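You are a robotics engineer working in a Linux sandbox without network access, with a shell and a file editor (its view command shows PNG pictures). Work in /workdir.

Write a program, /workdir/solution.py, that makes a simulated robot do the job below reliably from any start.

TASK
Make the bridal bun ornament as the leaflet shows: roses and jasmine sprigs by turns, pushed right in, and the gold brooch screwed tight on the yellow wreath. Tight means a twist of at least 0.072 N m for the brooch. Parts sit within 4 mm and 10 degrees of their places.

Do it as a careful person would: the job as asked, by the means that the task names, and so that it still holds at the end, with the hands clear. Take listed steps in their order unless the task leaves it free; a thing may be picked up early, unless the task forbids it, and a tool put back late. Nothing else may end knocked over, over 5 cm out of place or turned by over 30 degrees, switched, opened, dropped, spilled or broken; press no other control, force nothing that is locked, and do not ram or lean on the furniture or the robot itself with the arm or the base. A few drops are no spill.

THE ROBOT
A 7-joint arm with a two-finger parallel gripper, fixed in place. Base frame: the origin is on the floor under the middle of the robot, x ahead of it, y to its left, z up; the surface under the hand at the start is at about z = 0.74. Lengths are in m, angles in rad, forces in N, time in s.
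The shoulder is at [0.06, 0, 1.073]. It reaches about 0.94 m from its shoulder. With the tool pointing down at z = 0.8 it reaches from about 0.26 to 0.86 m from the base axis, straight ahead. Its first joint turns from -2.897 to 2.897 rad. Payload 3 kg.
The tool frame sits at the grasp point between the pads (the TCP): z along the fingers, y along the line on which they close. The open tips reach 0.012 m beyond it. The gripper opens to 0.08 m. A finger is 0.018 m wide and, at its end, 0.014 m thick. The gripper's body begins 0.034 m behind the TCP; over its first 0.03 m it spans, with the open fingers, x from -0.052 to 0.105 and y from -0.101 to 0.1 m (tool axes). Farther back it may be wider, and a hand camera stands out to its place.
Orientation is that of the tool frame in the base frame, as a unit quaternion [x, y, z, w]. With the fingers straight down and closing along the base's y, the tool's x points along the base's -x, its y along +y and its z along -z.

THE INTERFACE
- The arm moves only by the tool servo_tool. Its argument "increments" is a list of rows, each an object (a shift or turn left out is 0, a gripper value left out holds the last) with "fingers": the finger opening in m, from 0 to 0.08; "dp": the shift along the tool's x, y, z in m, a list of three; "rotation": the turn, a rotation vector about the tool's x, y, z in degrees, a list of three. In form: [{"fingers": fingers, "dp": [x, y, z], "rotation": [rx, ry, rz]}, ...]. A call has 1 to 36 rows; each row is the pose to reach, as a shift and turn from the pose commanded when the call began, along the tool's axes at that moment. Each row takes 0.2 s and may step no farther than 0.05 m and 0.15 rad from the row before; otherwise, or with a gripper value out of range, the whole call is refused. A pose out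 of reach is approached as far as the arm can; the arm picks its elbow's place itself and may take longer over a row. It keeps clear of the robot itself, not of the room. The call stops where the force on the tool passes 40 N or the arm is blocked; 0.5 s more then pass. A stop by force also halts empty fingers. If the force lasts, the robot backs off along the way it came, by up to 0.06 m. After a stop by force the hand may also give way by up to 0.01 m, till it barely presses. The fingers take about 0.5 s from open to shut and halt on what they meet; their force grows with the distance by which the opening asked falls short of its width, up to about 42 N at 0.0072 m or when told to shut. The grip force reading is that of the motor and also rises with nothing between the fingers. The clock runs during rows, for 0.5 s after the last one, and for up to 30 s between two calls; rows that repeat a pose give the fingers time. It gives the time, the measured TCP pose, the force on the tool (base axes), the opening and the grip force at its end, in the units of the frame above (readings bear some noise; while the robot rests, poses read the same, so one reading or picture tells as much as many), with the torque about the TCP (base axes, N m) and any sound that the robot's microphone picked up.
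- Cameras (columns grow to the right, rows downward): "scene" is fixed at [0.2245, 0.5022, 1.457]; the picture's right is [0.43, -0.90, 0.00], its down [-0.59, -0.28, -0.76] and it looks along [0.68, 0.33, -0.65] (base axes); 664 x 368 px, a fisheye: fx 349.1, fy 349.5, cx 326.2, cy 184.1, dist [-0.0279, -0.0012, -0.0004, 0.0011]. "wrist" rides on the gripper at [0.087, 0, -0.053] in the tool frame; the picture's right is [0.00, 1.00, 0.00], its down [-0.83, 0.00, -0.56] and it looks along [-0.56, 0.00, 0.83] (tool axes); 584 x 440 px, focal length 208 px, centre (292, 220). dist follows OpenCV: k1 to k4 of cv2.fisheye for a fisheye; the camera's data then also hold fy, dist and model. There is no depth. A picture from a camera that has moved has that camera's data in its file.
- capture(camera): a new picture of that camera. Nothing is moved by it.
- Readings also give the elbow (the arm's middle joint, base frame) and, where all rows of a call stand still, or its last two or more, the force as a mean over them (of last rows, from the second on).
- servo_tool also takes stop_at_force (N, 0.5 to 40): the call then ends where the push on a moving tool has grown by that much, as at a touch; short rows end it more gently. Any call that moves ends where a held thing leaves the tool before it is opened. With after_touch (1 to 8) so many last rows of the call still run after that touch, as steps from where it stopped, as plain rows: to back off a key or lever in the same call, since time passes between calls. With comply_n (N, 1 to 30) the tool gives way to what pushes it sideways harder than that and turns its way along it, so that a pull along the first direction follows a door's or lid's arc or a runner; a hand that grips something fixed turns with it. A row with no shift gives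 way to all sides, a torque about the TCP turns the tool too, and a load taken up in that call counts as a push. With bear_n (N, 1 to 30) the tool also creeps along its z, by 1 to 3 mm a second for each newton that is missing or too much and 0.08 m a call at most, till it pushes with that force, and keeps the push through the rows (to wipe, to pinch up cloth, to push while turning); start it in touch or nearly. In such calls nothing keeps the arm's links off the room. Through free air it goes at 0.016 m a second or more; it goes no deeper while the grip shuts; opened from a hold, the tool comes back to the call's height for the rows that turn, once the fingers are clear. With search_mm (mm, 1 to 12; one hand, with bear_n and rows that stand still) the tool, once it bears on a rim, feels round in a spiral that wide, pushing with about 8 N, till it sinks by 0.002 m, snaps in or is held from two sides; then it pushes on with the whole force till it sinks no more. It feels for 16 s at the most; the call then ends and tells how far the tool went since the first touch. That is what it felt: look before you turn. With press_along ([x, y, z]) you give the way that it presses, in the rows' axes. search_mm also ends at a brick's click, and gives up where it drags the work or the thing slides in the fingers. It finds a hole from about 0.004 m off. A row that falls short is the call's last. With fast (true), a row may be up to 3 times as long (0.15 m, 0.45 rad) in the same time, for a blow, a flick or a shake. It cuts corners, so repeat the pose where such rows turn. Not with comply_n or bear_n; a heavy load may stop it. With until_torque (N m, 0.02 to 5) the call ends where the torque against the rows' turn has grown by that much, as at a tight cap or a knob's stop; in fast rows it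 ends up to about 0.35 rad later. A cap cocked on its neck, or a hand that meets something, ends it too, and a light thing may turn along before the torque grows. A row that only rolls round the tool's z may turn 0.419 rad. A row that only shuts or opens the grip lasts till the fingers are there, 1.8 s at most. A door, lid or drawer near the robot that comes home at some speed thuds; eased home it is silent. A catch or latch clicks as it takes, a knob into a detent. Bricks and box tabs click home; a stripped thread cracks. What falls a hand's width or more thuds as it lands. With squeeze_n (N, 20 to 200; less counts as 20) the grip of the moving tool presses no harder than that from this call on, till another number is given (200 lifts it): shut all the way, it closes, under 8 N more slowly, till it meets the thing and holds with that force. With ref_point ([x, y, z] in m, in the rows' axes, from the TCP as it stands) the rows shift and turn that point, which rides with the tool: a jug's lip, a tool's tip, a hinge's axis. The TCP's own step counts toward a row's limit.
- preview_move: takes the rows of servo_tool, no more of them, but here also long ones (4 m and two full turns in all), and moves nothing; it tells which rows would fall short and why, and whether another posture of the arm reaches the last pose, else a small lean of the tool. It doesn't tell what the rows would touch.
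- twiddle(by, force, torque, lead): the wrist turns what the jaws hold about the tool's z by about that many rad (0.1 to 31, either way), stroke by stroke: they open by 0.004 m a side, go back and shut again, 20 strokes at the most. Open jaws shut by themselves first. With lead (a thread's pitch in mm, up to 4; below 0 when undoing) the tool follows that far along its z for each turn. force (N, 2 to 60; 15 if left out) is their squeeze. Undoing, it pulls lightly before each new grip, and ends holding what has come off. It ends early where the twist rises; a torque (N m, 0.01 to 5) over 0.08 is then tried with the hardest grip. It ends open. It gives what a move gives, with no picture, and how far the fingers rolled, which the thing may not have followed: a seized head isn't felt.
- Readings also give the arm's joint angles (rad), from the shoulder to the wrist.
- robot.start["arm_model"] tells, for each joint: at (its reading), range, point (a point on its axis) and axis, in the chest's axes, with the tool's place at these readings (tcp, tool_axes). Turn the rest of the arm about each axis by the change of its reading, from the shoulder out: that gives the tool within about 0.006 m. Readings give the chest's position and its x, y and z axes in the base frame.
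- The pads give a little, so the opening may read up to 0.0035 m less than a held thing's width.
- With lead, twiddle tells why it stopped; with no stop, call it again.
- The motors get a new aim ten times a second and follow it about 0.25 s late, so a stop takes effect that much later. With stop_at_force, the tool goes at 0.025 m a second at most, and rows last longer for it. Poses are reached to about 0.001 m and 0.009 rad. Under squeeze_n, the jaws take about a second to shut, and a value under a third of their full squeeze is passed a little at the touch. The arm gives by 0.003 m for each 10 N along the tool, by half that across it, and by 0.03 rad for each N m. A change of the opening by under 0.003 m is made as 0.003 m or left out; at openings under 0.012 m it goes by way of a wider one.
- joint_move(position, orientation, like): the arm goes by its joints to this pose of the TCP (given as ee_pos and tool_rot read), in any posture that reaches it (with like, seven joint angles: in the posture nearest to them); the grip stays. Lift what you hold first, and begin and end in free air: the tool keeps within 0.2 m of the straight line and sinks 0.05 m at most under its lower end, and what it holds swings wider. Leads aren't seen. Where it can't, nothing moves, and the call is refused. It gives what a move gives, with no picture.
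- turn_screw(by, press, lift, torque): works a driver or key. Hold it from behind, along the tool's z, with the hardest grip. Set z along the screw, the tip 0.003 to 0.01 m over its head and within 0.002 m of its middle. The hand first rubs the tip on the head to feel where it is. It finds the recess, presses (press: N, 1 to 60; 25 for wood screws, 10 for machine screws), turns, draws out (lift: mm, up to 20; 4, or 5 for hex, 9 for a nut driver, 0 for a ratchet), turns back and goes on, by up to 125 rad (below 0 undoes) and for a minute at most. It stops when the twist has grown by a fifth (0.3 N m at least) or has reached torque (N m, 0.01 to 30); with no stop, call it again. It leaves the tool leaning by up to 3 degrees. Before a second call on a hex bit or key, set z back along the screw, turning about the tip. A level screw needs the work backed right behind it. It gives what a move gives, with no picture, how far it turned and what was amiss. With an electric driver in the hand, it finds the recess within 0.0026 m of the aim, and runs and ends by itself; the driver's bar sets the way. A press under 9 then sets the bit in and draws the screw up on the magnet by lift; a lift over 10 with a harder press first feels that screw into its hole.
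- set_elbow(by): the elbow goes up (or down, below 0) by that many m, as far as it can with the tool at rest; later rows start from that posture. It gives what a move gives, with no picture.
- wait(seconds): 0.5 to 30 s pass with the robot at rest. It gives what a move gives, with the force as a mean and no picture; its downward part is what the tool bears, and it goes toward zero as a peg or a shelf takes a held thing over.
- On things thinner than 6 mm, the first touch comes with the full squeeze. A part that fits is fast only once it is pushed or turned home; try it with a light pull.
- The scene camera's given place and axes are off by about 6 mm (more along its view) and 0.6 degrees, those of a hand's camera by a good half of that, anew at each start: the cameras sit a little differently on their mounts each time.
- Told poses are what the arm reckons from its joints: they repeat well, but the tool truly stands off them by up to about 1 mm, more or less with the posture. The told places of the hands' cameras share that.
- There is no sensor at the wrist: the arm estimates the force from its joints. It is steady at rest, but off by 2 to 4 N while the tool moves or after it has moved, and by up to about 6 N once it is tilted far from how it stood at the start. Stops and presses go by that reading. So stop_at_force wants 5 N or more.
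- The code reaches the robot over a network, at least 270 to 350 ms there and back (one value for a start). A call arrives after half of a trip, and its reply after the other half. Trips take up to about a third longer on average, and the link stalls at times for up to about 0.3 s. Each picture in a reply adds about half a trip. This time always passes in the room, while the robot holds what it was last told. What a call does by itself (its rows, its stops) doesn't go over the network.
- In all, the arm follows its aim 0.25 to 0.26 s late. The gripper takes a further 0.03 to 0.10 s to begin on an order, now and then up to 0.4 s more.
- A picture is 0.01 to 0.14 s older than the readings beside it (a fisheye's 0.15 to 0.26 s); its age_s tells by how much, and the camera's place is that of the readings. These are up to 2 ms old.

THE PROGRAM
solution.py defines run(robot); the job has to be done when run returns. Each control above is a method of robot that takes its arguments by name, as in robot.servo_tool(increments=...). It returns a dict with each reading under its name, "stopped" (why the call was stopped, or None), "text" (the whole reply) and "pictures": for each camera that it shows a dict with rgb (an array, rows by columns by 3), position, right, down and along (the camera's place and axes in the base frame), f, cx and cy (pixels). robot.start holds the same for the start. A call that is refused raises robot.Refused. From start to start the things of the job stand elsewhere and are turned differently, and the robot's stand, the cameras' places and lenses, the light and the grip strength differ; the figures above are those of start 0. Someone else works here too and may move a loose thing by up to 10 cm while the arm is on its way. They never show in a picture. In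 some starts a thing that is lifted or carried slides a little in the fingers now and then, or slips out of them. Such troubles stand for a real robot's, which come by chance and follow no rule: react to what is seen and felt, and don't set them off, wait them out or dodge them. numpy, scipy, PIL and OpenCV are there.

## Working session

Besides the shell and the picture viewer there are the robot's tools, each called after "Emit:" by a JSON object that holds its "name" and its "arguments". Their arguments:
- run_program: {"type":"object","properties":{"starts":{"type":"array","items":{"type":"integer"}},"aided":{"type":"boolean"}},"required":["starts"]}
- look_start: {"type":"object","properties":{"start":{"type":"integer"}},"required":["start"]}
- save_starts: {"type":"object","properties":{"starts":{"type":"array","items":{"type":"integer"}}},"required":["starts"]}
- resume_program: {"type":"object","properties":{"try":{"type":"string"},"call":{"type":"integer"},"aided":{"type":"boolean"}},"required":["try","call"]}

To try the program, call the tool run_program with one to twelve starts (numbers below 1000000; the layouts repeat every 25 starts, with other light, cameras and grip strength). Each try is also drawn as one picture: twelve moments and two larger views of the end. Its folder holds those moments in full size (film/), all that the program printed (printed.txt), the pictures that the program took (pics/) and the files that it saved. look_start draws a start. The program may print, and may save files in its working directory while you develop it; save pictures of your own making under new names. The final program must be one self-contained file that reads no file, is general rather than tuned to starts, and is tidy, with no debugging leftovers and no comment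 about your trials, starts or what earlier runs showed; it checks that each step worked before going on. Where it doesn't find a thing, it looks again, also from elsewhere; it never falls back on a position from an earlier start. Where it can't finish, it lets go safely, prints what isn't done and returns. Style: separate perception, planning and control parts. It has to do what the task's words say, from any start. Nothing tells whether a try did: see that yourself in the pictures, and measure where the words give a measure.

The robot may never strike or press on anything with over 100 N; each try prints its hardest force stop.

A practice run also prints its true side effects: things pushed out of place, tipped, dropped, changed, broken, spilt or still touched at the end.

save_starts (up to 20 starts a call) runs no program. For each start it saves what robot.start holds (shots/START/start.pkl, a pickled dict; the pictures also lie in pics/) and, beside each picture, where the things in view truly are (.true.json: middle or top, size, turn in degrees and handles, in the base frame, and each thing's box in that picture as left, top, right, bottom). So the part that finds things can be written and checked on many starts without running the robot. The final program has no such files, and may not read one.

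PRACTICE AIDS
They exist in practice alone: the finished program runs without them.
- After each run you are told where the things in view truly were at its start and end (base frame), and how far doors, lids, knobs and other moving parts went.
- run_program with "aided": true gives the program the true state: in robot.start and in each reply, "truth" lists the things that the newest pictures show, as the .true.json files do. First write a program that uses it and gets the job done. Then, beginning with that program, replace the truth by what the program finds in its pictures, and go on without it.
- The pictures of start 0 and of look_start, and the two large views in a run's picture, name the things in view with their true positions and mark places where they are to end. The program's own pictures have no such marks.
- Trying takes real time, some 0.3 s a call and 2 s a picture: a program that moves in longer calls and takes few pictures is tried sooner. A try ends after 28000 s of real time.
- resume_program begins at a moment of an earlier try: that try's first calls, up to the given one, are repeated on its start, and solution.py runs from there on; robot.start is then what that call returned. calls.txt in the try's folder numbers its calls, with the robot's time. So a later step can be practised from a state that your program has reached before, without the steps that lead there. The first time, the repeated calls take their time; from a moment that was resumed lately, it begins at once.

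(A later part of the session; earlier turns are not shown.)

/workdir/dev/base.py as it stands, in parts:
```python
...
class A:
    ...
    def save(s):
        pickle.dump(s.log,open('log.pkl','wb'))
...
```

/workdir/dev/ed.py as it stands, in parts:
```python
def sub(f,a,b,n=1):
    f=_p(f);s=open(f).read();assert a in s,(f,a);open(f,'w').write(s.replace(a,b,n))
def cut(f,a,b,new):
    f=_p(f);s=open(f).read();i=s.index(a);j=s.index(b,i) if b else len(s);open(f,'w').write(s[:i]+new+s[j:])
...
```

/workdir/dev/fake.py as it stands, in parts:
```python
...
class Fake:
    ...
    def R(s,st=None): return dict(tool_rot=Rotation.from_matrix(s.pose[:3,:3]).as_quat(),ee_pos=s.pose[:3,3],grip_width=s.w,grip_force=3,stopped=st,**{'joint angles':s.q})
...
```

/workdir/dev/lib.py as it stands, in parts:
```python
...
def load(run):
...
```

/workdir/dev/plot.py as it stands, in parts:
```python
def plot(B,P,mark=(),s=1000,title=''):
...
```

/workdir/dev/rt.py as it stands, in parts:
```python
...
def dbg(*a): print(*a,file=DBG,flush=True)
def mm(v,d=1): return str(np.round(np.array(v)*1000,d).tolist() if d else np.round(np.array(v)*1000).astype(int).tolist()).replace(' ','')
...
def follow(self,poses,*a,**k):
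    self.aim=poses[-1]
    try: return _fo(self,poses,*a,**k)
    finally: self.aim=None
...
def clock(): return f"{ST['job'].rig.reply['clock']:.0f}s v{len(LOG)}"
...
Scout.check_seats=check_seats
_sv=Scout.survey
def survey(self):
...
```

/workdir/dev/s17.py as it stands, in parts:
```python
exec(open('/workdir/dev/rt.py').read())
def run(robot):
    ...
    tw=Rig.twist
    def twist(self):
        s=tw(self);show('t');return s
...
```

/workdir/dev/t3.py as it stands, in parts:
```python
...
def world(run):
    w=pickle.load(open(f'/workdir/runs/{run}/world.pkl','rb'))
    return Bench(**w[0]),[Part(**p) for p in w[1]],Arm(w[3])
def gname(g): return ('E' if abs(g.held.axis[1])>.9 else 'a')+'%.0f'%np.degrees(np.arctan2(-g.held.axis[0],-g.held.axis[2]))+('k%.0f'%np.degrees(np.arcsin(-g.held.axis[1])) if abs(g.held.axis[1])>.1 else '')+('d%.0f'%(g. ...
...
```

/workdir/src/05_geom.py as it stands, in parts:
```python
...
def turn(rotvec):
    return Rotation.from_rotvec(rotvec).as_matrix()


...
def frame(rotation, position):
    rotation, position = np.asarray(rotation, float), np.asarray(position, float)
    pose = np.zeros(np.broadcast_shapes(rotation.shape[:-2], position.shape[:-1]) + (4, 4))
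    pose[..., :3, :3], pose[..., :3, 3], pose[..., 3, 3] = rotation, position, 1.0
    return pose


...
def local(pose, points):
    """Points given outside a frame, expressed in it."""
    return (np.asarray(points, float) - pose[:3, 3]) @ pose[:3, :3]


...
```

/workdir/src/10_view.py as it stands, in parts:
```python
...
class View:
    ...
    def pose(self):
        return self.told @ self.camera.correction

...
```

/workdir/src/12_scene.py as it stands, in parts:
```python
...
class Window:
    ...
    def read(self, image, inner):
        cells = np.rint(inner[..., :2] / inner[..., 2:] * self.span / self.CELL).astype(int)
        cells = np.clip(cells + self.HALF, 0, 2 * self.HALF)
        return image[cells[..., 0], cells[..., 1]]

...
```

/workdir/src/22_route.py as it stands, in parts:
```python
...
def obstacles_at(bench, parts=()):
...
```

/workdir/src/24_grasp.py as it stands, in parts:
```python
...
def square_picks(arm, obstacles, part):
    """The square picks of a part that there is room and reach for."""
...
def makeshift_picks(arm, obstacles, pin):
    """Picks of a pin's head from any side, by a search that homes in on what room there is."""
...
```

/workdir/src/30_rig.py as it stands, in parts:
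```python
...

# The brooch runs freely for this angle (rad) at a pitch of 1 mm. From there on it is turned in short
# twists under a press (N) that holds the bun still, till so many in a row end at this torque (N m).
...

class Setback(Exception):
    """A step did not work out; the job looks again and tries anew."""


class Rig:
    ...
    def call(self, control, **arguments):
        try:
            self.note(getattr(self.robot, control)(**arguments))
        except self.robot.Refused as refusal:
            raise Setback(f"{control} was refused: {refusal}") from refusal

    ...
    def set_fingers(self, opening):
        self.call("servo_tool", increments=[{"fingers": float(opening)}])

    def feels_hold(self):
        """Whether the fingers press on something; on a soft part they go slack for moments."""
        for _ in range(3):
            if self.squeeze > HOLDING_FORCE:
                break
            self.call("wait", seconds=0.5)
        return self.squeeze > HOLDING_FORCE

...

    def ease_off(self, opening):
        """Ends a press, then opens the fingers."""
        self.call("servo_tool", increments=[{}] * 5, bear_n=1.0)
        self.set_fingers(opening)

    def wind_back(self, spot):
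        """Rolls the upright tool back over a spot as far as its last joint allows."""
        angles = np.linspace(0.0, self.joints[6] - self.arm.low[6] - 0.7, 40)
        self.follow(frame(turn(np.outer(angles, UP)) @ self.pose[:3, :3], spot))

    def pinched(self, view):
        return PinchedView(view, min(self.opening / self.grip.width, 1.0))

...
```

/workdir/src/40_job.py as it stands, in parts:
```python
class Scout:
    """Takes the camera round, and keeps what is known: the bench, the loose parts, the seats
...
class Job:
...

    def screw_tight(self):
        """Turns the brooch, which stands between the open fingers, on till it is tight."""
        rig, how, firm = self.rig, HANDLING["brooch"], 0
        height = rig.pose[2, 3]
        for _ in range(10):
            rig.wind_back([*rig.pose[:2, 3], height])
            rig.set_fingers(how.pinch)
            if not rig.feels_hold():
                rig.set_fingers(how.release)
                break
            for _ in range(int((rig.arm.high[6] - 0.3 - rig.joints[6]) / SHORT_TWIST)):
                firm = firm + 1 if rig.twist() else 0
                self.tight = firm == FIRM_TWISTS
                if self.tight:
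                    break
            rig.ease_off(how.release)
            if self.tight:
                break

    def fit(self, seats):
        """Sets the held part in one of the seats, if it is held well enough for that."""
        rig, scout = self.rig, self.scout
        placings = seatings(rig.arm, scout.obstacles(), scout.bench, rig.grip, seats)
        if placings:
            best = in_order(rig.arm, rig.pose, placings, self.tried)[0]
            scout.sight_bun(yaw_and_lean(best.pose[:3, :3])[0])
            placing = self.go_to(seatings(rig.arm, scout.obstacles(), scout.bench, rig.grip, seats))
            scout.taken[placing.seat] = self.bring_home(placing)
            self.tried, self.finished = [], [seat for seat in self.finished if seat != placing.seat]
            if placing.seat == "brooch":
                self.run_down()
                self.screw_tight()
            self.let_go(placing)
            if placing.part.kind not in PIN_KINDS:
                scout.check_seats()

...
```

```bash
cd /workdir; cat dev/lib.py dev/why.py dev/fake.py; cat dev/t3.py | head -20; cat dev/ed.py; cat src/22_route.py; ls runs/*/world.pkl | wc -l
```

```text
import glob,pickle,sys,json,time
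sys.path.insert(0,'/workdir/dev')
for _f in sorted(glob.glob('/workdir/src/*.py')): exec(compile(open(_f).read(),_f,'exec'))
from mont import *
np.set_printoptions(precision=4,suppress=True,linewidth=170)
def getlog(run): return [x for f in sorted(glob.glob(f'/workdir/runs/{run}/log*.pkl')) for x in pickle.load(open(f,'rb'))]
def load(run):
    L=getlog(run);m=Camera();V=[]
    for t,o in L:
        p=o['pictures']['wrist']
        if 'last' in o:
            l=o['last'];tool=frame(Rotation.from_quat(l['tool_rot']).as_matrix(),l['ee_pos']);w=l['grip_width']
        else:
            c=frame(np.column_stack([p['right'],p['down'],p['along']]),p['position'])
            tool=c@np.linalg.inv(frame(np.column_stack([[0,1,0],[-.828,0,-.561],[-.561,0,.828]]),[0.086,0.001,-0.055]));w=0.08
        v=View(p,m,tool,w);v.tag=t;v.truth=o.get('truth');V.append(v)
    return V,m
def full(run):
    V,m=load(run);w=pickle.load(open(f'/workdir/runs/{run}/world.pkl','rb'));vars(m).update(w[2])
    return V,Bench(**w[0]),[Part(**p) for p in w[1]],Arm(w[3])
OFF={'rose':-0.016,'jasmine':-0.016,'wreath':-0.0057,'brooch':-0.008}
def match(p,truth):
    c=p.at(OFF[p.kind]);t=min([t for t in truth if p.kind in t['name']],key=lambda t:norm(c-t['centre']))
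    return (c-t['centre'])*1000,np.degrees(angle_between(p.axis,UP))-t['tilt'],t['tilt']
def crop(v,p,parts=(),r=0.05,n=240):
    u=v.project(p);h=r*v.focal/max(local(v.pose,p)[2],0.03);s=n/2/h
    g=np.stack(np.meshgrid((np.arange(n)-n/2)/s,(np.arange(n)-n/2)/s),-1)+u
    im=np.uint8(v.at_pixels(g)).copy()
    for q in parts:
        if q.kind in OUTLINES:
            for t,pts,_ in outline_of(v,q):
                for w in (v.project(pts)-u)*s+n/2: cv2.circle(im,(int(round(w[0])),int(round(w[1]))),0,(255,255,0),-1)
        else: cv2.drawMarker(im,tuple(int(round(x)) for x in (v.project(q.centre)-u)*s+n/2),(0,255,0),0,8)
    return im
exec(open('/workdir/dev/t3.py').read().split("def one")[0])
for n in sys.argv[1:]:
    run,q,pose,goals,sl,ba,op,held=pickle.load(open(f'/tmp/fail{n}.pkl','rb'));B,P,arm=world(run);O=Obstacles(sl,ba);held=held and Part(*held)
    print(n,'q',q.round(2),'goals',len(goals),'gap',O.hand_gap(pose[None],op,held),'armgap',O.arm_gap(arm,q[None]),held and held.kind)
    for g in goals[:2]:
        print(' goal q',arm.postures(g[:1])[0][0].round(2),arm.postures(g)[1].round(1),'gap',O.hand_gap(g[:1],op,held),O.arm_gap(arm,arm.postures(g)[0]))
        why=[];_t=track
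        def tr(arm,j,poses,O):
            r=_t(arm,j,poses,O)
            if r is None:
                t=[j]
                for k,p in enumerate(poses):
                    x,m=arm.solve(p[None],t[-1][None],2);t.append(x[0]);room=np.minimum(x-arm.low,arm.high-x)[0]
                    if m[0]>.002 or room.min()<.06: why.append('%d/%d:%s'%(k,len(poses),'miss' if m[0]>.002 else 'j%d'%(room.argmin()+1)));break
                else: gp=O.arm_gap(arm,np.array(t));why.append('arm%d/%d'%(gp.argmin(),len(poses)))
            return r
        track=tr;r=plan_route(arm,q,pose,g[0],O,op,held);print('  route',r and r[1].round(2),r and track(arm,r[1],g,O),why[:12]);track=_t
# kinematics-only run of the whole job on saved worlds
exec(open('/workdir/dev/t3.py').read().split("def one")[0])
import io,contextlib,collections
class Fake:
    class Refused(Exception): pass
    def __init__(s,start):
        s.start=start;s.arm=Arm(start);s.q=np.array(start['joint angles']);s.pose=s.arm.chain(s.q[None])[0][0];s.w=.08;s.t=0
    def R(s,st=None): return dict(tool_rot=Rotation.from_matrix(s.pose[:3,:3]).as_quat(),ee_pos=s.pose[:3,3],grip_width=s.w,grip_force=3,stopped=st,**{'joint angles':s.q})
    def servo_tool(s,increments,**k):
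        assert 1<=len(increments)<=36
        b=s.pose;prev=np.eye(4)
        for r in increments:
            d=frame(turn(np.radians(r.get('rotation',[0,0,0]))),r.get('dp',[0,0,0]));a,c=strides(np.array([prev,d]));assert a<.05 and c<.15,(a,c);prev=d
            s.q=np.clip(s.arm.solve((b@d)[None],s.q[None],3)[0][0],s.arm.low,s.arm.high);s.w=r.get('fingers',s.w);s.t+=.2
        s.pose=s.arm.chain(s.q[None])[0][0];s.t+=.85;return s.R()
    def set_elbow(s,by):
        q=s.arm.postures(s.pose[None])[0][0];s.t+=2
        for _ in range(20): s.q=s.arm.solve(s.pose[None],(s.q+.1*(q-s.q)*[1,1,1,0,0,0,0])[None],3)[0][0]
        return s.R()
    def twiddle(s,**k): s.t+=80;return s.R('torque asked for')
class NV:
    def shows(s,p): return np.ones(1)
Rig.view=lambda s:NV();Rig.pinched=lambda s,v:v
slide_between=lambda *a:0.;glimpse=lambda v,b,p,*o:p;find_seated=lambda v,b,p,o:p;find_again=lambda v,b,p,o:p
Scout.place_bun=lambda *a:True;Scout.gather=lambda *a:None
def one(run):
    w=pickle.load(open(f'/workdir/runs/{run}/world.pkl','rb'));B,P,arm=world(run);f=Fake(w[3]);j=Job(f);s=j.scout;out=[];t0=time.time()
    s.bench,s.loose,s.calibrated=B,P,True;s.lost=s.missing();s.tour(BACK_STOPS)
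    go=j.go_to;ld=j.lay_down
    def go_to(o,*a):
        p=go(o,*a)
        if isinstance(p,Pick): out.append(' '+p.part.kind[0]+'%.0f'%p.cost)
        elif p.seat is not None: out.append('>%s(%s,%.1f)'%(str(p.seat)[0],gname(j.rig.grip)[1:],p.cost))
        return p
    def lay_down():
        ld();p=s.loose[-1]
        if p.kind in PIN_KINDS and p.axis[2]>-.5: s.loose[-1]=Part(p.kind,np.array([*p.centre[:2],B.board[2,3]+.0133]),unit(p.axis*[1,1,0]))
    j.go_to=go_to;j.lay_down=lay_down
    Setback.__init__=lambda e,m:out.append('!'+sys._getframe(3).f_code.co_name+'/'+sys._getframe(4).f_code.co_name+':'+m[-12:])
    tv=j.rig.travel;cnt=[0]
    def travel(goals,O,opening=None):
        st=(j.rig.joints,j.rig.pose)
        try: return tv(goals,O,opening)
        except Setback:
            cnt[0]+=1
            if cnt[0]<2: pickle.dump((run,*st,goals,O.slabs,O.balls,opening or j.rig.opening,j.rig.held and (j.rig.held.kind,j.rig.held.centre,j.rig.held.axis)),open('/tmp/fail%s.pkl'%run.split('start')[1],'wb'))
            raise
    j.rig.travel=travel
    with contextlib.redirect_stdout(io.StringIO()): j.work()
    return run[9:]+''.join(o for o in out if '!' in o or o[0]==' ' and float(o[2:])>8 or o[0]=='>' and float(o[:-1].split(',')[1])>2.5)[:300]+' takes %d'%sum(o[0]==' ' for o in out)+' | %d %.0fs cpu %.0f'%(len(s.taken),f.t,time.time()-t0)
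MAX_SETBACKS=4;MAX_STEPS=60
if __name__=='__main__':
    from multiprocessing import Pool
    A={r.split('start')[1]:r for r in open('/workdir/dev/all.txt').read().split()}
    for s in Pool(2).imap(one,[A[k] for k in sys.argv[1:]]): print(s,flush=True)
exec(open('/workdir/dev/lib.py').read());exec(open('/workdir/dev/plot.py').read())
def world(run):
    w=pickle.load(open(f'/workdir/runs/{run}/world.pkl','rb'))
    return Bench(**w[0]),[Part(**p) for p in w[1]],Arm(w[3])
def gname(g): return ('E' if abs(g.held.axis[1])>.9 else 'a')+'%.0f'%np.degrees(np.arctan2(-g.held.axis[0],-g.held.axis[2]))+('k%.0f'%np.degrees(np.arcsin(-g.held.axis[1])) if abs(g.held.axis[1])>.1 else '')+('d%.0f'%(g.held.centre[2]*1000) if g.held.centre[2]>.0095 else '')
def one(run):
    B,P,arm=world(run);t0=time.time();s=run[9:]+' ';P0=list(P);stuck=[];fit=[]
    for kind in SEATS:
        places=resting_places(arm,obstacles_at(B,P+fit),B,kind)
        for mk in (0,1,1):
            for p in [p for p in P if p.kind==kind]:
                O=obstacles_at(B,[q for q in P if q is not p]+fit)
                pl=with_sequels(arm,O,B,square_picks(arm,O,p)+(makeshift_picks(arm,O,p) if mk and kind in PIN_KINDS else []),SEATS[kind],places)
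                if pl and (mk or pl[0].cost<GOOD_COST): P.remove(p);s+='%s%.0f:%s,%.1f '%(kind[0],np.degrees(angle_between(p.axis,UP)),gname(pl[0].grip),pl[0].cost) if pl[0].cost>8.5 or (kind not in PIN_KINDS and pl[0].cost>2) else '. ' if pl[0].cost<3 else 'o '
        stuck+=[p for p in P if p.kind==kind];P=[p for p in P if p.kind!=kind];fit+=[seated_part(B,k) for k in SEATS[kind]]
    return s+''.join('STUCK'+p.kind[0]+' ' for p in stuck)+'%.0fs'%(time.time()-t0),plot(B,P0,stuck,950,run[9:]) if stuck else None
if __name__=='__main__':
    from multiprocessing import Pool
    ims=[]
    for s,im in Pool(2).imap(one,sys.argv[1:]):
def sub(f,a,b,n=1):
    f=_p(f);s=open(f).read();assert a in s,(f,a);open(f,'w').write(s.replace(a,b,n))
def cut(f,a,b,new):
    f=_p(f);s=open(f).read();i=s.index(a);j=s.index(b,i) if b else len(s);open(f,'w').write(s[:i]+new+s[j:])
def add(f,new): open(_p(f),'a').write(new)
def _p(f):
    import glob
    return glob.glob(f'/workdir/src/{f:02d}_*')[0] if isinstance(f,int) else '/workdir/'+f


def box_gap(points, low, high):
    """The distance from points to a box, below zero inside it."""
    beyond = [np.maximum(low[k] - points[..., k], points[..., k] - high[k]) for k in range(3)]
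    outside = np.sqrt(sum(np.maximum(length, 0) ** 2 for length in beyond))
    return outside + np.minimum(np.maximum(np.maximum(beyond[0], beyond[1]), beyond[2]), 0)


@lru_cache(maxsize=None)
def padded_hand(opening):
    """The hand's boxes, all but the fingers with some room to spare, and points on their edges."""
    low, high = hand_boxes(opening)
    spare = np.where(np.arange(len(low)) < FINGER_BOXES, 0.0, 0.001)[:, None]
    low, high, points = low - spare, high + spare, []
    for first, last, extra in zip(low, high, spare):
        counts = np.ceil((last - first) / (0.02 if extra else 0.008)).astype(int) + 1
        grid = np.stack(np.meshgrid(*map(np.linspace, first, last, counts)), -1).reshape(-1, 3)
        points.append(grid[(np.isclose(grid, first) | np.isclose(grid, last)).sum(1) > 1])
    return np.float32(low), np.float32(high), np.float32(np.vstack(points))


@dataclass
class Obstacles:
    """What the robot keeps clear of: slabs (frame, low corner, high corner) and balls."""
    slabs: list
    balls: np.ndarray = field(default_factory=lambda: np.zeros((0, 4)))

    def gap(self, points):
        """The distance from each point to the nearest obstacle."""
        gaps = np.min([box_gap(local(pose, points), low, high) for pose, low, high in self.slabs], 0)
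        apart = cdist(points.reshape(-1, 3), self.balls[:, :3]) - self.balls[:, 3]
        return np.minimum(gaps, apart.min(1, initial=1.0).reshape(gaps.shape))

    def hand_gap(self, poses, opening, held=None):
        """The distance from the hand, and the part in it, to the nearest obstacle at each pose."""
        low, high, points = padded_hand(round(opening, 3))
        gaps = np.full(len(poses), FAR)
        for pose, first, last in self.slabs:
            inner = np.float32(np.linalg.inv(pose) @ poses)
            near = np.flatnonzero(box_gap(inner[:, :3, 3], first, last) < 0.2 + FAR)
            placed = points @ inner[near, :3, :3].swapaxes(1, 2) + inner[near, None, :3, 3]
            gaps[near] = np.minimum(gaps[near], box_gap(placed, first, last).min(1))
        centres = np.float32((self.balls[:, :3] - poses[:, None, :3, 3]) @ poses[:, :3, :3])
        which, ball = np.nonzero(box_gap(centres, low.min(0), high.max(0)) - self.balls[:, 3]
                                 < np.where(gaps > -0.008, gaps, -1.0)[:, None])
        centres = centres[which, ball]
        apart = np.min([box_gap(centres, first, last) for first, last in zip(low, high)], 0)
        np.minimum.at(gaps, which, apart - self.balls[ball, 3])
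        if held is not None:
            balls = held.balls
            placed = balls[:, :3] @ poses[:, :3, :3].swapaxes(1, 2) + poses[:, None, :3, 3]
            gaps = np.minimum(gaps, (self.gap(placed) - balls[:, 3]).min(1))
        return gaps

    def arm_gap(self, arm, joints):
        centres, radii = arm.balls(joints)
        return (self.gap(centres) - radii).min(1)


def unknown_room():
    """Before the bench is mapped, everything up to the leaflet's height counts as taken."""
    return Obstacles([(np.eye(4), (-9, -9, -9), (9, 9, TABLE_Z + LEAFLET_LENGTH))])


def obstacles_at(bench, parts=()):
    left, right, _ = bench.edges
    face = bench.leaflet @ frame(turn([-LEAFLET_LEAN, 0, 0]), [0, 0, 0])
    half = LEAFLET_WIDTH / 2 + 0.025
    slabs = [(bench.board, (-9, -9, -9), (9, 9, -BOARD_THICK)),
             (bench.board, (*-BOARD_HALF, -9), (*BOARD_HALF, 0)),
             (face, (-half, -0.003, -9), (half, 0.2, LEAFLET_LENGTH + 0.01)),
             (bench.board, (right - 0.02, -9, -9), (9, 9, 9)),
             (bench.board, (-9, -0.25, -9), (left, 9, 9)),
             (bench.board, (-9, 0.45, -9), (9, 9, 9))]
    balls = [bench.fixtures, *(part.balls for part in parts)]
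    balls += [[[*(spot + height * UP), 0.02]] for spot in bench.clutter for height in (0.02, 0.05)]
    return Obstacles(slabs, np.vstack(balls))


def pose_states(arm, poses):
    """Poses as (x, y, z, yaw, lean x, lean y, 0); the yaw runs as the last joint can turn."""
    _, lean = yaw_and_lean(poses[:, :3, :3])
    return np.column_stack([poses[:, :3, 3], arm.bearing(poses[:, :3, 3]) + arm.roll(poses), lean])


def state_poses(states):
    return frame(tool_rotation(states[:, 3], states[:, 4:]), states[:, :3])


def strides(poses):
    """The shifts and the turns between successive poses."""
    turns = rotvec_of(poses[1:, :3, :3] @ poses[:-1, :3, :3].swapaxes(1, 2))
    return norm(np.diff(poses[:, :3, 3], axis=0)), norm(turns)


def resample(states, steps):
    """States along a path whose legs take the given numbers of steps."""
    clock = np.concatenate([[0.0], np.cumsum(steps + 1e-6)])
    ticks = np.linspace(0, clock[-1], int(np.ceil(clock[-1])) + 1)
    return np.column_stack([np.interp(ticks, clock, column) for column in states.T])


def detours(start, goal, home):
    """Paths between two states, the shortest first: straight, or rising, drawing in towards
    `home` and setting the tool upright on the way."""
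    paths = [np.array([start, goal])]
    for rise, draw, lean in product((0, 0.03, 0.06, 0.1, 0.16, 0.24), (0, 0.07, 0.15), (1, 0.3)):
        ends = np.array([start, goal])
        ends[:, 2] = np.maximum(ends[:, 2], min(ends[:, 2].max() + rise, CRUISE_Z))
        ends[:, :2] += draw * unit(home[:2] - ends[:, :2])
        ends[:, 4:] *= lean
        paths.append(np.array([start, *ends, goal]))
    return sorted(paths, key=lambda path: norm(np.diff(path, axis=0) * STATE_SCALE).sum())


def track(arm, joints, poses, obstacles):
    """The posture in which the arm ends when it follows the poses; None if it can't, or
    if it would touch something."""
    trail = [np.asarray(joints, float)]
    for pose in poses:
        reached, miss = arm.solve(pose[None], trail[-1][None], 2)
        room = np.minimum(reached - arm.low, arm.high - reached)
        was = np.minimum(trail[0] - arm.low, arm.high - trail[0])
        if miss[0] > 0.002 or np.any(room < np.minimum(0.06, was - 0.01)):
            return None
        trail.append(reached[0])
    gaps = obstacles.arm_gap(arm, np.array(trail))
    return trail[-1] if gaps.min() > min(0.006, gaps[0] - 0.002) else None


def plan_route(arm, joints, start, goal, obstacles, opening, held=None):
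    """The rows of a free way from pose to pose, slower where it is narrow, and the posture
    at its end; None if there is no such way."""
    for path in detours(*pose_states(arm, np.array([start, goal])), arm.shoulder):
        states = resample(path, norm(np.diff(path, axis=0) * STATE_SCALE) / 0.008)
        poses = state_poses(states)
        gaps = obstacles.hand_gap(poses, opening, held)
        eased = 0.001 * np.arange(-1, len(gaps) - 1)
        if np.any(gaps < np.minimum(ROUTE_ROOM, np.minimum(gaps[0] + eased, gaps[-1] + eased[::-1]))):
            continue
        shifts, turns = strides(poses)
        pace = np.clip(np.min([gaps[1:], gaps[:-1], 8 * eased[:0:-1]], 0) / FAR, 0.2, 1.0)
        rows = state_poses(resample(states, np.maximum(shifts / 0.042, turns / 0.135) / pace))[1:]
        posture = track(arm, joints, rows, obstacles)
        if posture is not None:
            return rows, posture
    return None


def pose_costs(arm, obstacles, poses, openings, room, back=None, held=None):
    """What speaks against each pose: a strained arm, or tight room for the hand, there with any
    of the openings or with the first on the straight way `back`. Infinite if the room is under
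    `room[0]`; room beyond `room[1]` gains nothing."""
    gaps = np.full(len(poses), FAR)
    stages = [(0.0, opening) for opening in openings]
    stages += [] if back is None else [(share * back, openings[0]) for share in (0.15, 0.3, 0.6, 1.0)]
    for shift, opening in stages:
        free = gaps > room[0]
        gaps[free] = np.minimum(gaps[free], obstacles.hand_gap(shifted(poses[free], shift), opening, held))
    costs = np.where(gaps > room[0], 2.0 * ramp(-gaps, -room[1], -room[0]) ** 2, np.inf)
    free = np.flatnonzero(np.isfinite(costs))
    if len(free):
        joints, strain = arm.postures(poses[free])
        clear = obstacles.arm_gap(arm, joints)
        costs[free] += np.where(clear > 0.009, strain + ramp(-clear, -0.02, -0.009), np.inf)
        far_out = free[np.isfinite(costs[free]) & (joints[:, 3] < 1.1)]
        if back is not None and len(far_out):
            costs[far_out] += 0.2 * arm.postures(shifted(poses[far_out], back))[1]
    return costs


def ranked(costs):
    """The indices of the finite costs, the lowest first."""
    return np.argsort(costs)[:np.isfinite(costs).sum()]


def vantages(arm, obstacles, target, eye, yaw, opening, held=None):
    """Poses that show the target from about the wished eye and yaw, the best first."""
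    span = norm(eye - target)
    inward = unit((arm.shoulder - eye) * [1, 1, 0])
    eyes = [eye + span * (draw * inward + rise * UP)
            for draw in (0, 0.2, 0.45) for rise in (0, 0.25, 0.6)]
    options = list(product(eyes, np.radians(np.arange(-180, 180, 15)), np.radians([-30, -15, 0, 20])))
    eyes, swings, tips = map(np.array, zip(*options))
    rotations = tool_rotation(yaw + swings, -tips[:, None] * heading(yaw + swings))
    poses = frame(rotations, eyes - rotations @ CAMERA_ON_TOOL)
    sight = ((target - eyes)[:, None] @ rotations)[:, 0]
    off_middle = np.hypot(np.arctan2(-sight[:, 0], sight[:, 2]) - CLEAR_SIGHT,
                          0.6 * np.arcsin(unit(sight)[:, 1]))
    costs = 4 * norm(eyes - eye) / span + 1.5 * np.abs(swings) + 5 * off_middle ** 2
    fit = np.flatnonzero(off_middle < np.radians(24))
    costs = costs[fit] + 0.5 * pose_costs(arm, obstacles, poses[fit], (opening,), (0.015, 0.03), held=held)
    return poses[fit][ranked(costs)]
50
```

```bash
cd /workdir; cat src/05_geom.py | grep -A1 '^def ' | grep -v '^--'; sed -n 1,135p src/12_scene.py
```

```text
def norm(v):
    return np.linalg.norm(v, axis=-1)
def unit(v):
    v = np.asarray(v, float)
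def turn(rotvec):
    return Rotation.from_rotvec(rotvec).as_matrix()
def rotvec_of(matrix):
    return Rotation.from_matrix(matrix).as_rotvec()
def angle_between(a, b):
    return np.arccos(np.clip(np.sum(unit(a) * unit(b), axis=-1), -1.0, 1.0))
def wrap(angle):
    return (angle + np.pi) % (2 * np.pi) - np.pi
def heading(angle):
    angle = np.asarray(angle, float)
def grid_of(*values):
    """All combinations of the values, as one array for each."""
def across(axis):
    """Two unit vectors square to an axis, the first of them level."""
def frame(rotation, position):
    rotation, position = np.asarray(rotation, float), np.asarray(position, float)
def shifted(pose, shift):
    return frame(pose[..., :3, :3], pose[..., :3, 3] + shift)
def carry(pose, points):
    """Points given in a frame, expressed outside it."""
def local(pose, points):
    """Points given outside a frame, expressed in it."""
def line(start, end, step):
    """The poses on the straight way to a pose, at most `step` apart, the start left out."""
def tool_rotation(yaw, lean=(0.0, 0.0, 0.0)):
    """The tool with its camera facing along `yaw` and its fingers swung towards the level
def yaw_and_lean(rotation):
    fingers = rotation[..., :, 2]
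@dataclass(eq=False)
class Part:
    """A loose part: the middle of what is gripped, and its axis towards its show side."""
    kind: str
    centre: np.ndarray
    axis: np.ndarray

    def at(self, place):
        return self.centre + np.multiply.outer(place, self.axis)

    def raised(self, by):
        return Part(self.kind, self.at(by), self.axis)

    def height_over(self, other):
        return float((self.centre - other.centre) @ other.axis)

    def moved(self, pose):
        return Part(self.kind, carry(pose, self.centre), pose[:3, :3] @ self.axis)

    @cached_property
    def balls(self):
        """Balls (x, y, z, radius) that fill the part."""
        plane = np.array([*across(self.axis), self.axis])
        return np.array([[*(self.at(place) + spread * spoke), radius]
                         for place, spread, radius, count in BULK[self.kind]
                         for spoke in heading(np.arange(count) * 2 * np.pi / count) @ plane])


@dataclass
class Bench:
    """What stays put: the frames of the board and the bun, the table's left, right and front
    edges in the board's frame, the frame at the middle of the leaflet's foot, and the spots
    where other things lie."""
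    board: np.ndarray
    bun: np.ndarray
    edges: tuple = (-0.45, 0.45, -0.2)
    leaflet: np.ndarray = None
    clutter: np.ndarray = field(default_factory=lambda: np.zeros((0, 3)))

    @cached_property
    def fixtures(self):
        """Balls that fill the bun, the holders and the stands of the wreath and the brooch."""
        stands = [[*spot, 0.009] for spot in carry(self.board, STANDS)]
        return np.vstack([bun_balls(self.bun), holder_balls(self.board), stands])

    def floor_at(self, points):
        """The height of the board or the table under the points."""
        on_board = np.all(np.abs(local(self.board, points)[..., :2]) < BOARD_HALF, axis=-1)
        return self.board[2, 3] - BOARD_THICK * ~on_board

    def is_open(self, points, inset=-0.01):
        """Which points lie over the table, off the leaflet and off other things."""
        x, y, _ = np.moveaxis(local(self.board, points), -1, 0)
        free = (x > self.edges[0] + inset) & (x < self.edges[1] - inset) & (y > self.edges[2] + inset)
        along, behind, _ = np.moveaxis(local(self.leaflet, points), -1, 0)
        free &= (np.abs(along) > LEAFLET_WIDTH / 2) | (behind < 0.002)
        if len(self.clutter):
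            free &= KDTree(self.clutter[:, :2]).query(points[..., :2])[0] > 0.026
        return free


CELL, SWING_ARM = 0.0025, 0.03
TABLE_LEVELS, BUN_LEVELS = (-0.002, 0.012, 0.026, 0.042), (0.06, 0.075, 0.09)


def table_grid(board, height):
    """A level grid of points over the board and the table round it, indexed by x and y."""
    x, y = np.arange(-0.65, 0.65, CELL), np.arange(-0.3, 0.34, CELL)
    return carry(board, np.stack(np.meshgrid(x, y, [height], indexing="ij"), -1)[:, :, 0])


def seen_from_above(view, grid):
    coarse = view.shows(grid[::2, ::2]) & (angle_between(view.eye - grid[::2, ::2], UP) < 1.0)
    return np.kron(coarse, np.ones((2, 2)))[:grid.shape[0], :grid.shape[1]]


def disc(radius, cell=CELL):
    span = np.arange(-int(radius / cell), int(radius / cell) + 1) * cell
    return (np.hypot(*np.meshgrid(span, span)) <= radius).astype(np.uint8)


def largest_patch(mask):
    labels, count = ndimage.label(mask)
    return labels == 1 + np.argmax(np.bincount(labels.ravel())[1:]) if count else mask


def large_patches(mask, area):
    labels, _ = ndimage.label(mask)
    return (labels > 0) & (np.bincount(labels.ravel())[labels] * CELL ** 2 > area)


def find_leaflet(flat, paper):
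    """The leaflet's frame from the near edge of the paper; `flat` is the grid of the mask
    `paper` in the board's frame, and so is the result. None if no such edge shows."""
    paper = cv2.morphologyEx(np.uint8(paper & (flat[..., 1] > BOARD_HALF[1] + 0.008)),
                             cv2.MORPH_CLOSE, disc(0.005))
    paper = large_patches(paper, 0.002)
    columns = np.flatnonzero(paper.any(1))
    edge = flat[columns, paper[columns].argmax(1)]
    if len(edge) * CELL < LEAFLET_WIDTH / 2:
        return None
    best = None
    for yaw in np.radians(np.arange(-30, 30.1, 0.5)):
        depth = edge @ heading(yaw + np.pi / 2)
        close = np.abs(depth[:, None] - depth) < 0.003
        on_line = close[close.sum(1).argmax()]
        if best is None or on_line.sum() > best.sum():
            best = on_line
    foot = edge[best]
    if len(foot) * CELL < LEAFLET_WIDTH / 2:
        return None
    slope, offset = np.polyfit(foot[:, 0], foot[:, 1], 1)
    half = LEAFLET_WIDTH / 2 / np.hypot(1, slope)
    covered = np.sum(np.abs(foot[:, 0] - flat[:, :1, 0]) < half + CELL, axis=1)
    x = flat[covered == covered.max(), 0, 0].mean()
    return frame(turn(np.arctan(slope) * UP), [x, offset + slope * x - CELL, -BOARD_THICK])


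def assumed_leaflet(board):
    """Where to fear the leaflet while it hasn't been seen: right behind the board."""
    return board @ frame(np.eye(3), [0.0, BOARD_HALF[1] + 0.02, -BOARD_THICK])


def behind_leaflet(eye, points, leaflet, margin):
    eye, points = local(leaflet, eye), local(leaflet, points)
    facing = np.array([0.0, np.cos(LEAFLET_LEAN), -np.sin(LEAFLET_LEAN)])
    depth, eye_depth = points @ facing + margin, eye @ facing + margin
    share = -eye_depth / np.maximum(depth - eye_depth, 1e-6)
    along = eye[0] + share * (points[..., 0] - eye[0])
    return (depth > 0) & (np.abs(along) < LEAFLET_WIDTH / 2 + 2 * margin)


def survey_bench(views, board, bun):
    """Maps the table's edges, the leaflet and whatever else lies on the table."""
    grid = table_grid(board, -BOARD_THICK)
```

```bash
cd /workdir; cat > /tmp/e2.py <<'EOF'
exec(open('/workdir/dev/ed.py').read())
cut(30,"# The brooch runs freely","\n\nclass Setback",'''# The brooch runs freely for this angle (rad) at a pitch of 1 mm. From there on it is turned under a press (N)
# that holds the bun still, till so many twists in a row come up to this torque (N m) within a short angle.
FREE_RUN, BEARING, FIRM_TWISTS, TIGHT, SHORT_TWIST = 35.0, 9.0, 4, 0.22, 0.3
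''')
cut(30,"    def twist(self):","    def ease_off",'''    def roll_left(self):
        return self.arm.high[6] - 0.3 - self.joints[6]

    def twist(self):
        """A pressing twist about the tool's axis, slow at first. Tells after what angle it came
        up hard; infinite if it did not."""
        before, angles = self.joints[6], np.cumsum([0.0] * 3 + [0.04] * 7 + [0.07] * 26)
        rows = [{"rotation": [0.0, 0.0, float(angle)]} for angle in np.degrees(angles[angles < self.roll_left()])]
        self.call("servo_tool", increments=rows, bear_n=BEARING, until_torque=TIGHT)
        return self.joints[6] - before if "torque" in self.stopped else np.inf

''')
cut(30,"    def wind_back","    def pinched",'''    def wind_back(self, spot):
        """Rolls the upright tool back over a spot till it has room for a whole twist."""
        back = max(3.0 - self.roll_left(), 0.0)
        angles = np.linspace(0.0, back, 2 + int(back / 0.13))
        self.follow(frame(turn(np.outer(angles, UP)) @ self.pose[:3, :3], spot))

''')
cut(40,"    def screw_tight","    def fit(self",'''    def screw_tight(self):
        """Turns the brooch, which stands between the open fingers, on till it is tight."""
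        rig, how, firm = self.rig, HANDLING["brooch"], 0
        height = rig.pose[2, 3]
        for _ in range(16):
            rig.wind_back([*rig.pose[:2, 3], height])
            rig.set_fingers(how.pinch)
            if not rig.feels_hold():
                rig.set_fingers(how.release)
                return
            angle = 0.0
            while np.isfinite(angle) and firm < FIRM_TWISTS and rig.roll_left() > 2 * SHORT_TWIST:
                angle = rig.twist()
                firm = firm + 1 if angle < SHORT_TWIST else 0
            rig.ease_off(how.release)
            self.tight = firm == FIRM_TWISTS
            if self.tight:
                return

''')
sub('dev/rt.py',"_sv=Scout.survey",'''_tw=Rig.twist
def twist(self):
    r=_tw(self);ST.setdefault('tw',[]).append('%.2f'%r);return r
Rig.twist=twist
_st=Job.screw_tight
def screw_tight(self):
    _st(self);dbg(clock(),'TWISTS',*ST.pop('tw',[]))
Job.screw_tight=screw_tight
_sv=Scout.survey''')
sub('dev/fake.py',"s.t+=.85;return s.R()","s.t+=.85;return s.R()\n    def wait(s,**k): return s.R()")
sub('dev/fake.py',"Scout.place_bun=lambda *a:True","Rig.twist=lambda s:0.;Scout.place_bun=lambda *a:True")
EOF
python /tmp/e2.py; cat dev/plot.py; cat > dev/p1.py <<'EOF'
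exec(open('/workdir/dev/t3.py').read().split("def one")[0])
A={r.split('start')[1]:r for r in open('/workdir/dev/all.txt').read().split()}
for k in A:
    B,P,arm=world(A[k]);s=''
    for p in P:
        c=local(B.board,p.centre);l=local(B.leaflet,p.centre)
        if p.kind in PIN_KINDS and l[1]>-.06 and abs(l[0])<.25:
            a=p.axis@B.board[:3,:3];s+=' | %s(%.0f,%.0f,%.0f) az%.0f el%.0f foot%.0f'%(p.kind[0],*c*1000,np.degrees(np.arctan2(a[1],a[0])),np.degrees(np.arcsin(a[2])),l[1]*1000)
    L=np.linalg.inv(B.board)@B.leaflet
    print(k,len(P),'leaf(%.0f,%.0f) %.0f'%(*L[:2,3]*1000,np.degrees(np.arctan2(L[1,0],L[0,0]))),s)
EOF
python dev/p1.py
```

```text
def plot(B,P,mark=(),s=1000,title=''):
    im=np.full((int(.44*s),int(.9*s),3),(215,185,140),np.uint8)
    px=lambda p:tuple(int(v) for v in (local(B.board,p)[:2]*[1,-1]+[.45,.23])*s)
    cv2.rectangle(im,px(carry(B.board,[-.32,-.115,0])),px(carry(B.board,[.32,.115,0])),(60,130,220),-1)
    cv2.circle(im,px(B.bun[:3,3]),int(.068*s),(30,30,30),-1)
    for h in carry(B.board,HOLDERS): cv2.circle(im,px(h),int(.009*s),(140,90,40),-1)
    cv2.line(im,px(carry(B.leaflet,[-.21,0,0])),px(carry(B.leaflet,[.21,0,0])),(0,0,0),2)
    for c in B.clutter: cv2.circle(im,px(c),int(.02*s),(120,120,120),1)
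    cv2.line(im,px(carry(B.board,[-.6,B.edges[2],0])),px(carry(B.board,[.6,B.edges[2],0])),(0,0,0),1)
    for p in P:
        col={'rose':(200,0,0),'jasmine':(255,255,255),'wreath':(240,220,0),'brooch':(200,160,0)}[p.kind]
        cv2.circle(im,px(p.centre),int({'wreath':.028,'brooch':.016}.get(p.kind,.0135)*s),col,-1)
        if p.kind in PIN_KINDS: cv2.line(im,px(p.at(-.006)),px(p.at(PIN_TIP)),(0,110,0),3)
        if any(p is m for m in mark): cv2.circle(im,px(p.centre),int(.02*s),(255,0,255),2)
    cv2.putText(im,title,(5,20),0,.6,(0,0,0),1)
    return im
0 12 leaf(-8,180) 1  | j(-188,156,2) az63 el18 foot-21
1 12 leaf(-39,205) -10  | j(-35,181,-3) az106 el-86 foot-23
2 11 leaf(-26,187) -6 
3 12 leaf(19,200) 11  | r(-162,138,1) az-142 el-1 foot-27
4 12 leaf(20,174) -2 
5 12 leaf(-9,202) 5  | r(-111,179,1) az72 el18 foot-14 | j(-251,156,3) az-59 el21 foot-24 | j(-49,151,-1) az119 el-3 foot-47
6 12 leaf(30,186) 8 
7 12 leaf(11,199) 6  | j(-194,138,-3) az141 el-89 foot-41
8 12 leaf(-23,183) -6  | r(-52,147,1) az-53 el-0 foot-39 | j(-156,154,3) az-66 el20 foot-42
9 12 leaf(-34,190) -3  | j(-182,167,3) az-159 el18 foot-30
10 12 leaf(16,187) 7 
11 12 leaf(-28,160) 0  | j(-183,106,9) az-179 el-89 foot-54 | r(-24,135,1) az40 el-2 foot-26
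12 12 leaf(16,201) 3 
13 12 leaf(10,203) 6 
14 12 leaf(-29,179) -4  | r(-237,147,-2) az86 el-90 foot-45
15 12 leaf(-14,180) -3 
16 12 leaf(-19,176) -2  | r(111,156,0) az-18 el-1 foot-15 | j(-196,155,2) az-60 el-6 foot-27 | r(27,147,1) az52 el17 foot-28
17 12 leaf(14,163) 7 
18 12 leaf(1,198) 2 
19 12 leaf(21,177) 3 
20 12 leaf(-29,192) -0  | r(205,168,1) az-178 el1 foot-23 | r(-28,180,1) az98 el-42 foot-12
21 12 leaf(29,190) 2  | j(-202,157,3) az6 el8 foot-25 | j(-180,171,-1) az70 el-48 foot-12
22 12 leaf(12,171) -5 
23 12 leaf(15,166) -0 
24 12 leaf(-10,196) 4 
```

```bash
cd /workdir; cat > dev/p2.py <<'EOF'
exec(open('/workdir/dev/t3.py').read().split("def one")[0])
A={r.split('start')[1]:r for r in open('/workdir/dev/all.txt').read().split()}
def one(k):
    B,P,arm=world(A[k]);s='';hard=[]
    for p in P:
        if p.kind not in PIN_KINDS: continue
        O=obstacles_at(B,[q for q in P if q is not p]);pk=square_picks(arm,O,p)
        if pk and min(x.cost for x in pk)<3.5: continue
        pk+=makeshift_picks(arm,O,p);b=min(pk,key=lambda x:x.cost) if pk else None
        if b is None or b.cost>5:
            hard.append(p);s+=' | %s(%.0f,%.0f,%.0f) '%(p.kind[0],*local(B.board,p.centre)*1000)+('NONE' if b is None else gname(b.grip)+' c%.1f'%b.cost)
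    return k+s,plot(B,P,hard,700,k) if hard else None
from multiprocessing import Pool
ims={}
for s,im in Pool(2).imap(one,list(A)):
    if im is not None: print(s,flush=True);ims[s.split()[0]]=im
pickle.dump(ims,open('/tmp/ims.pkl','wb'))
EOF
time python dev/p2.py
```

```text
3 | r(-162,138,1) a67k44d11 c8.2
7 | r(154,-127,2) E28k74d12 c6.5 | r(-20,-127,1) a-134k11d10 c5.1 | r(13,-127,-0) a154k9d12 c5.7
8 | j(-156,154,3) a-44d12 c5.0
11 | r(-24,135,1) a-137k-28d13 c9.6
15 | r(-4,-187,-1) a-153k39 c5.7
16 | r(111,156,0) a-81k63 c5.3 | r(27,147,1) a-95d10 c5.0
17 | j(-225,61,13) E90k-66 c5.1
20 | j(110,15,14) a96k-54 c5.5 | r(-28,180,1) a158k-15d12 c7.5
21 | j(-202,157,3) a-85k-14 c5.7 | j(-180,171,-1) a151k18d17 c13.2
22 | r(-164,57,13) a77k-55 c5.2
real	2m0.722s
user	3m44.439s
sys	0m9.242s
```

```bash
cd /workdir; python -c "
import pickle,numpy as np
from PIL import Image
I=pickle.load(open('/tmp/ims.pkl','rb'))
k=['3','7','11','16','20','21']
Image.fromarray(np.vstack([np.hstack([I[a],I[b]]) for a,b in zip(k[::2],k[1::2])])).save('pics/hard.png')"
```

```text
(no output)
```

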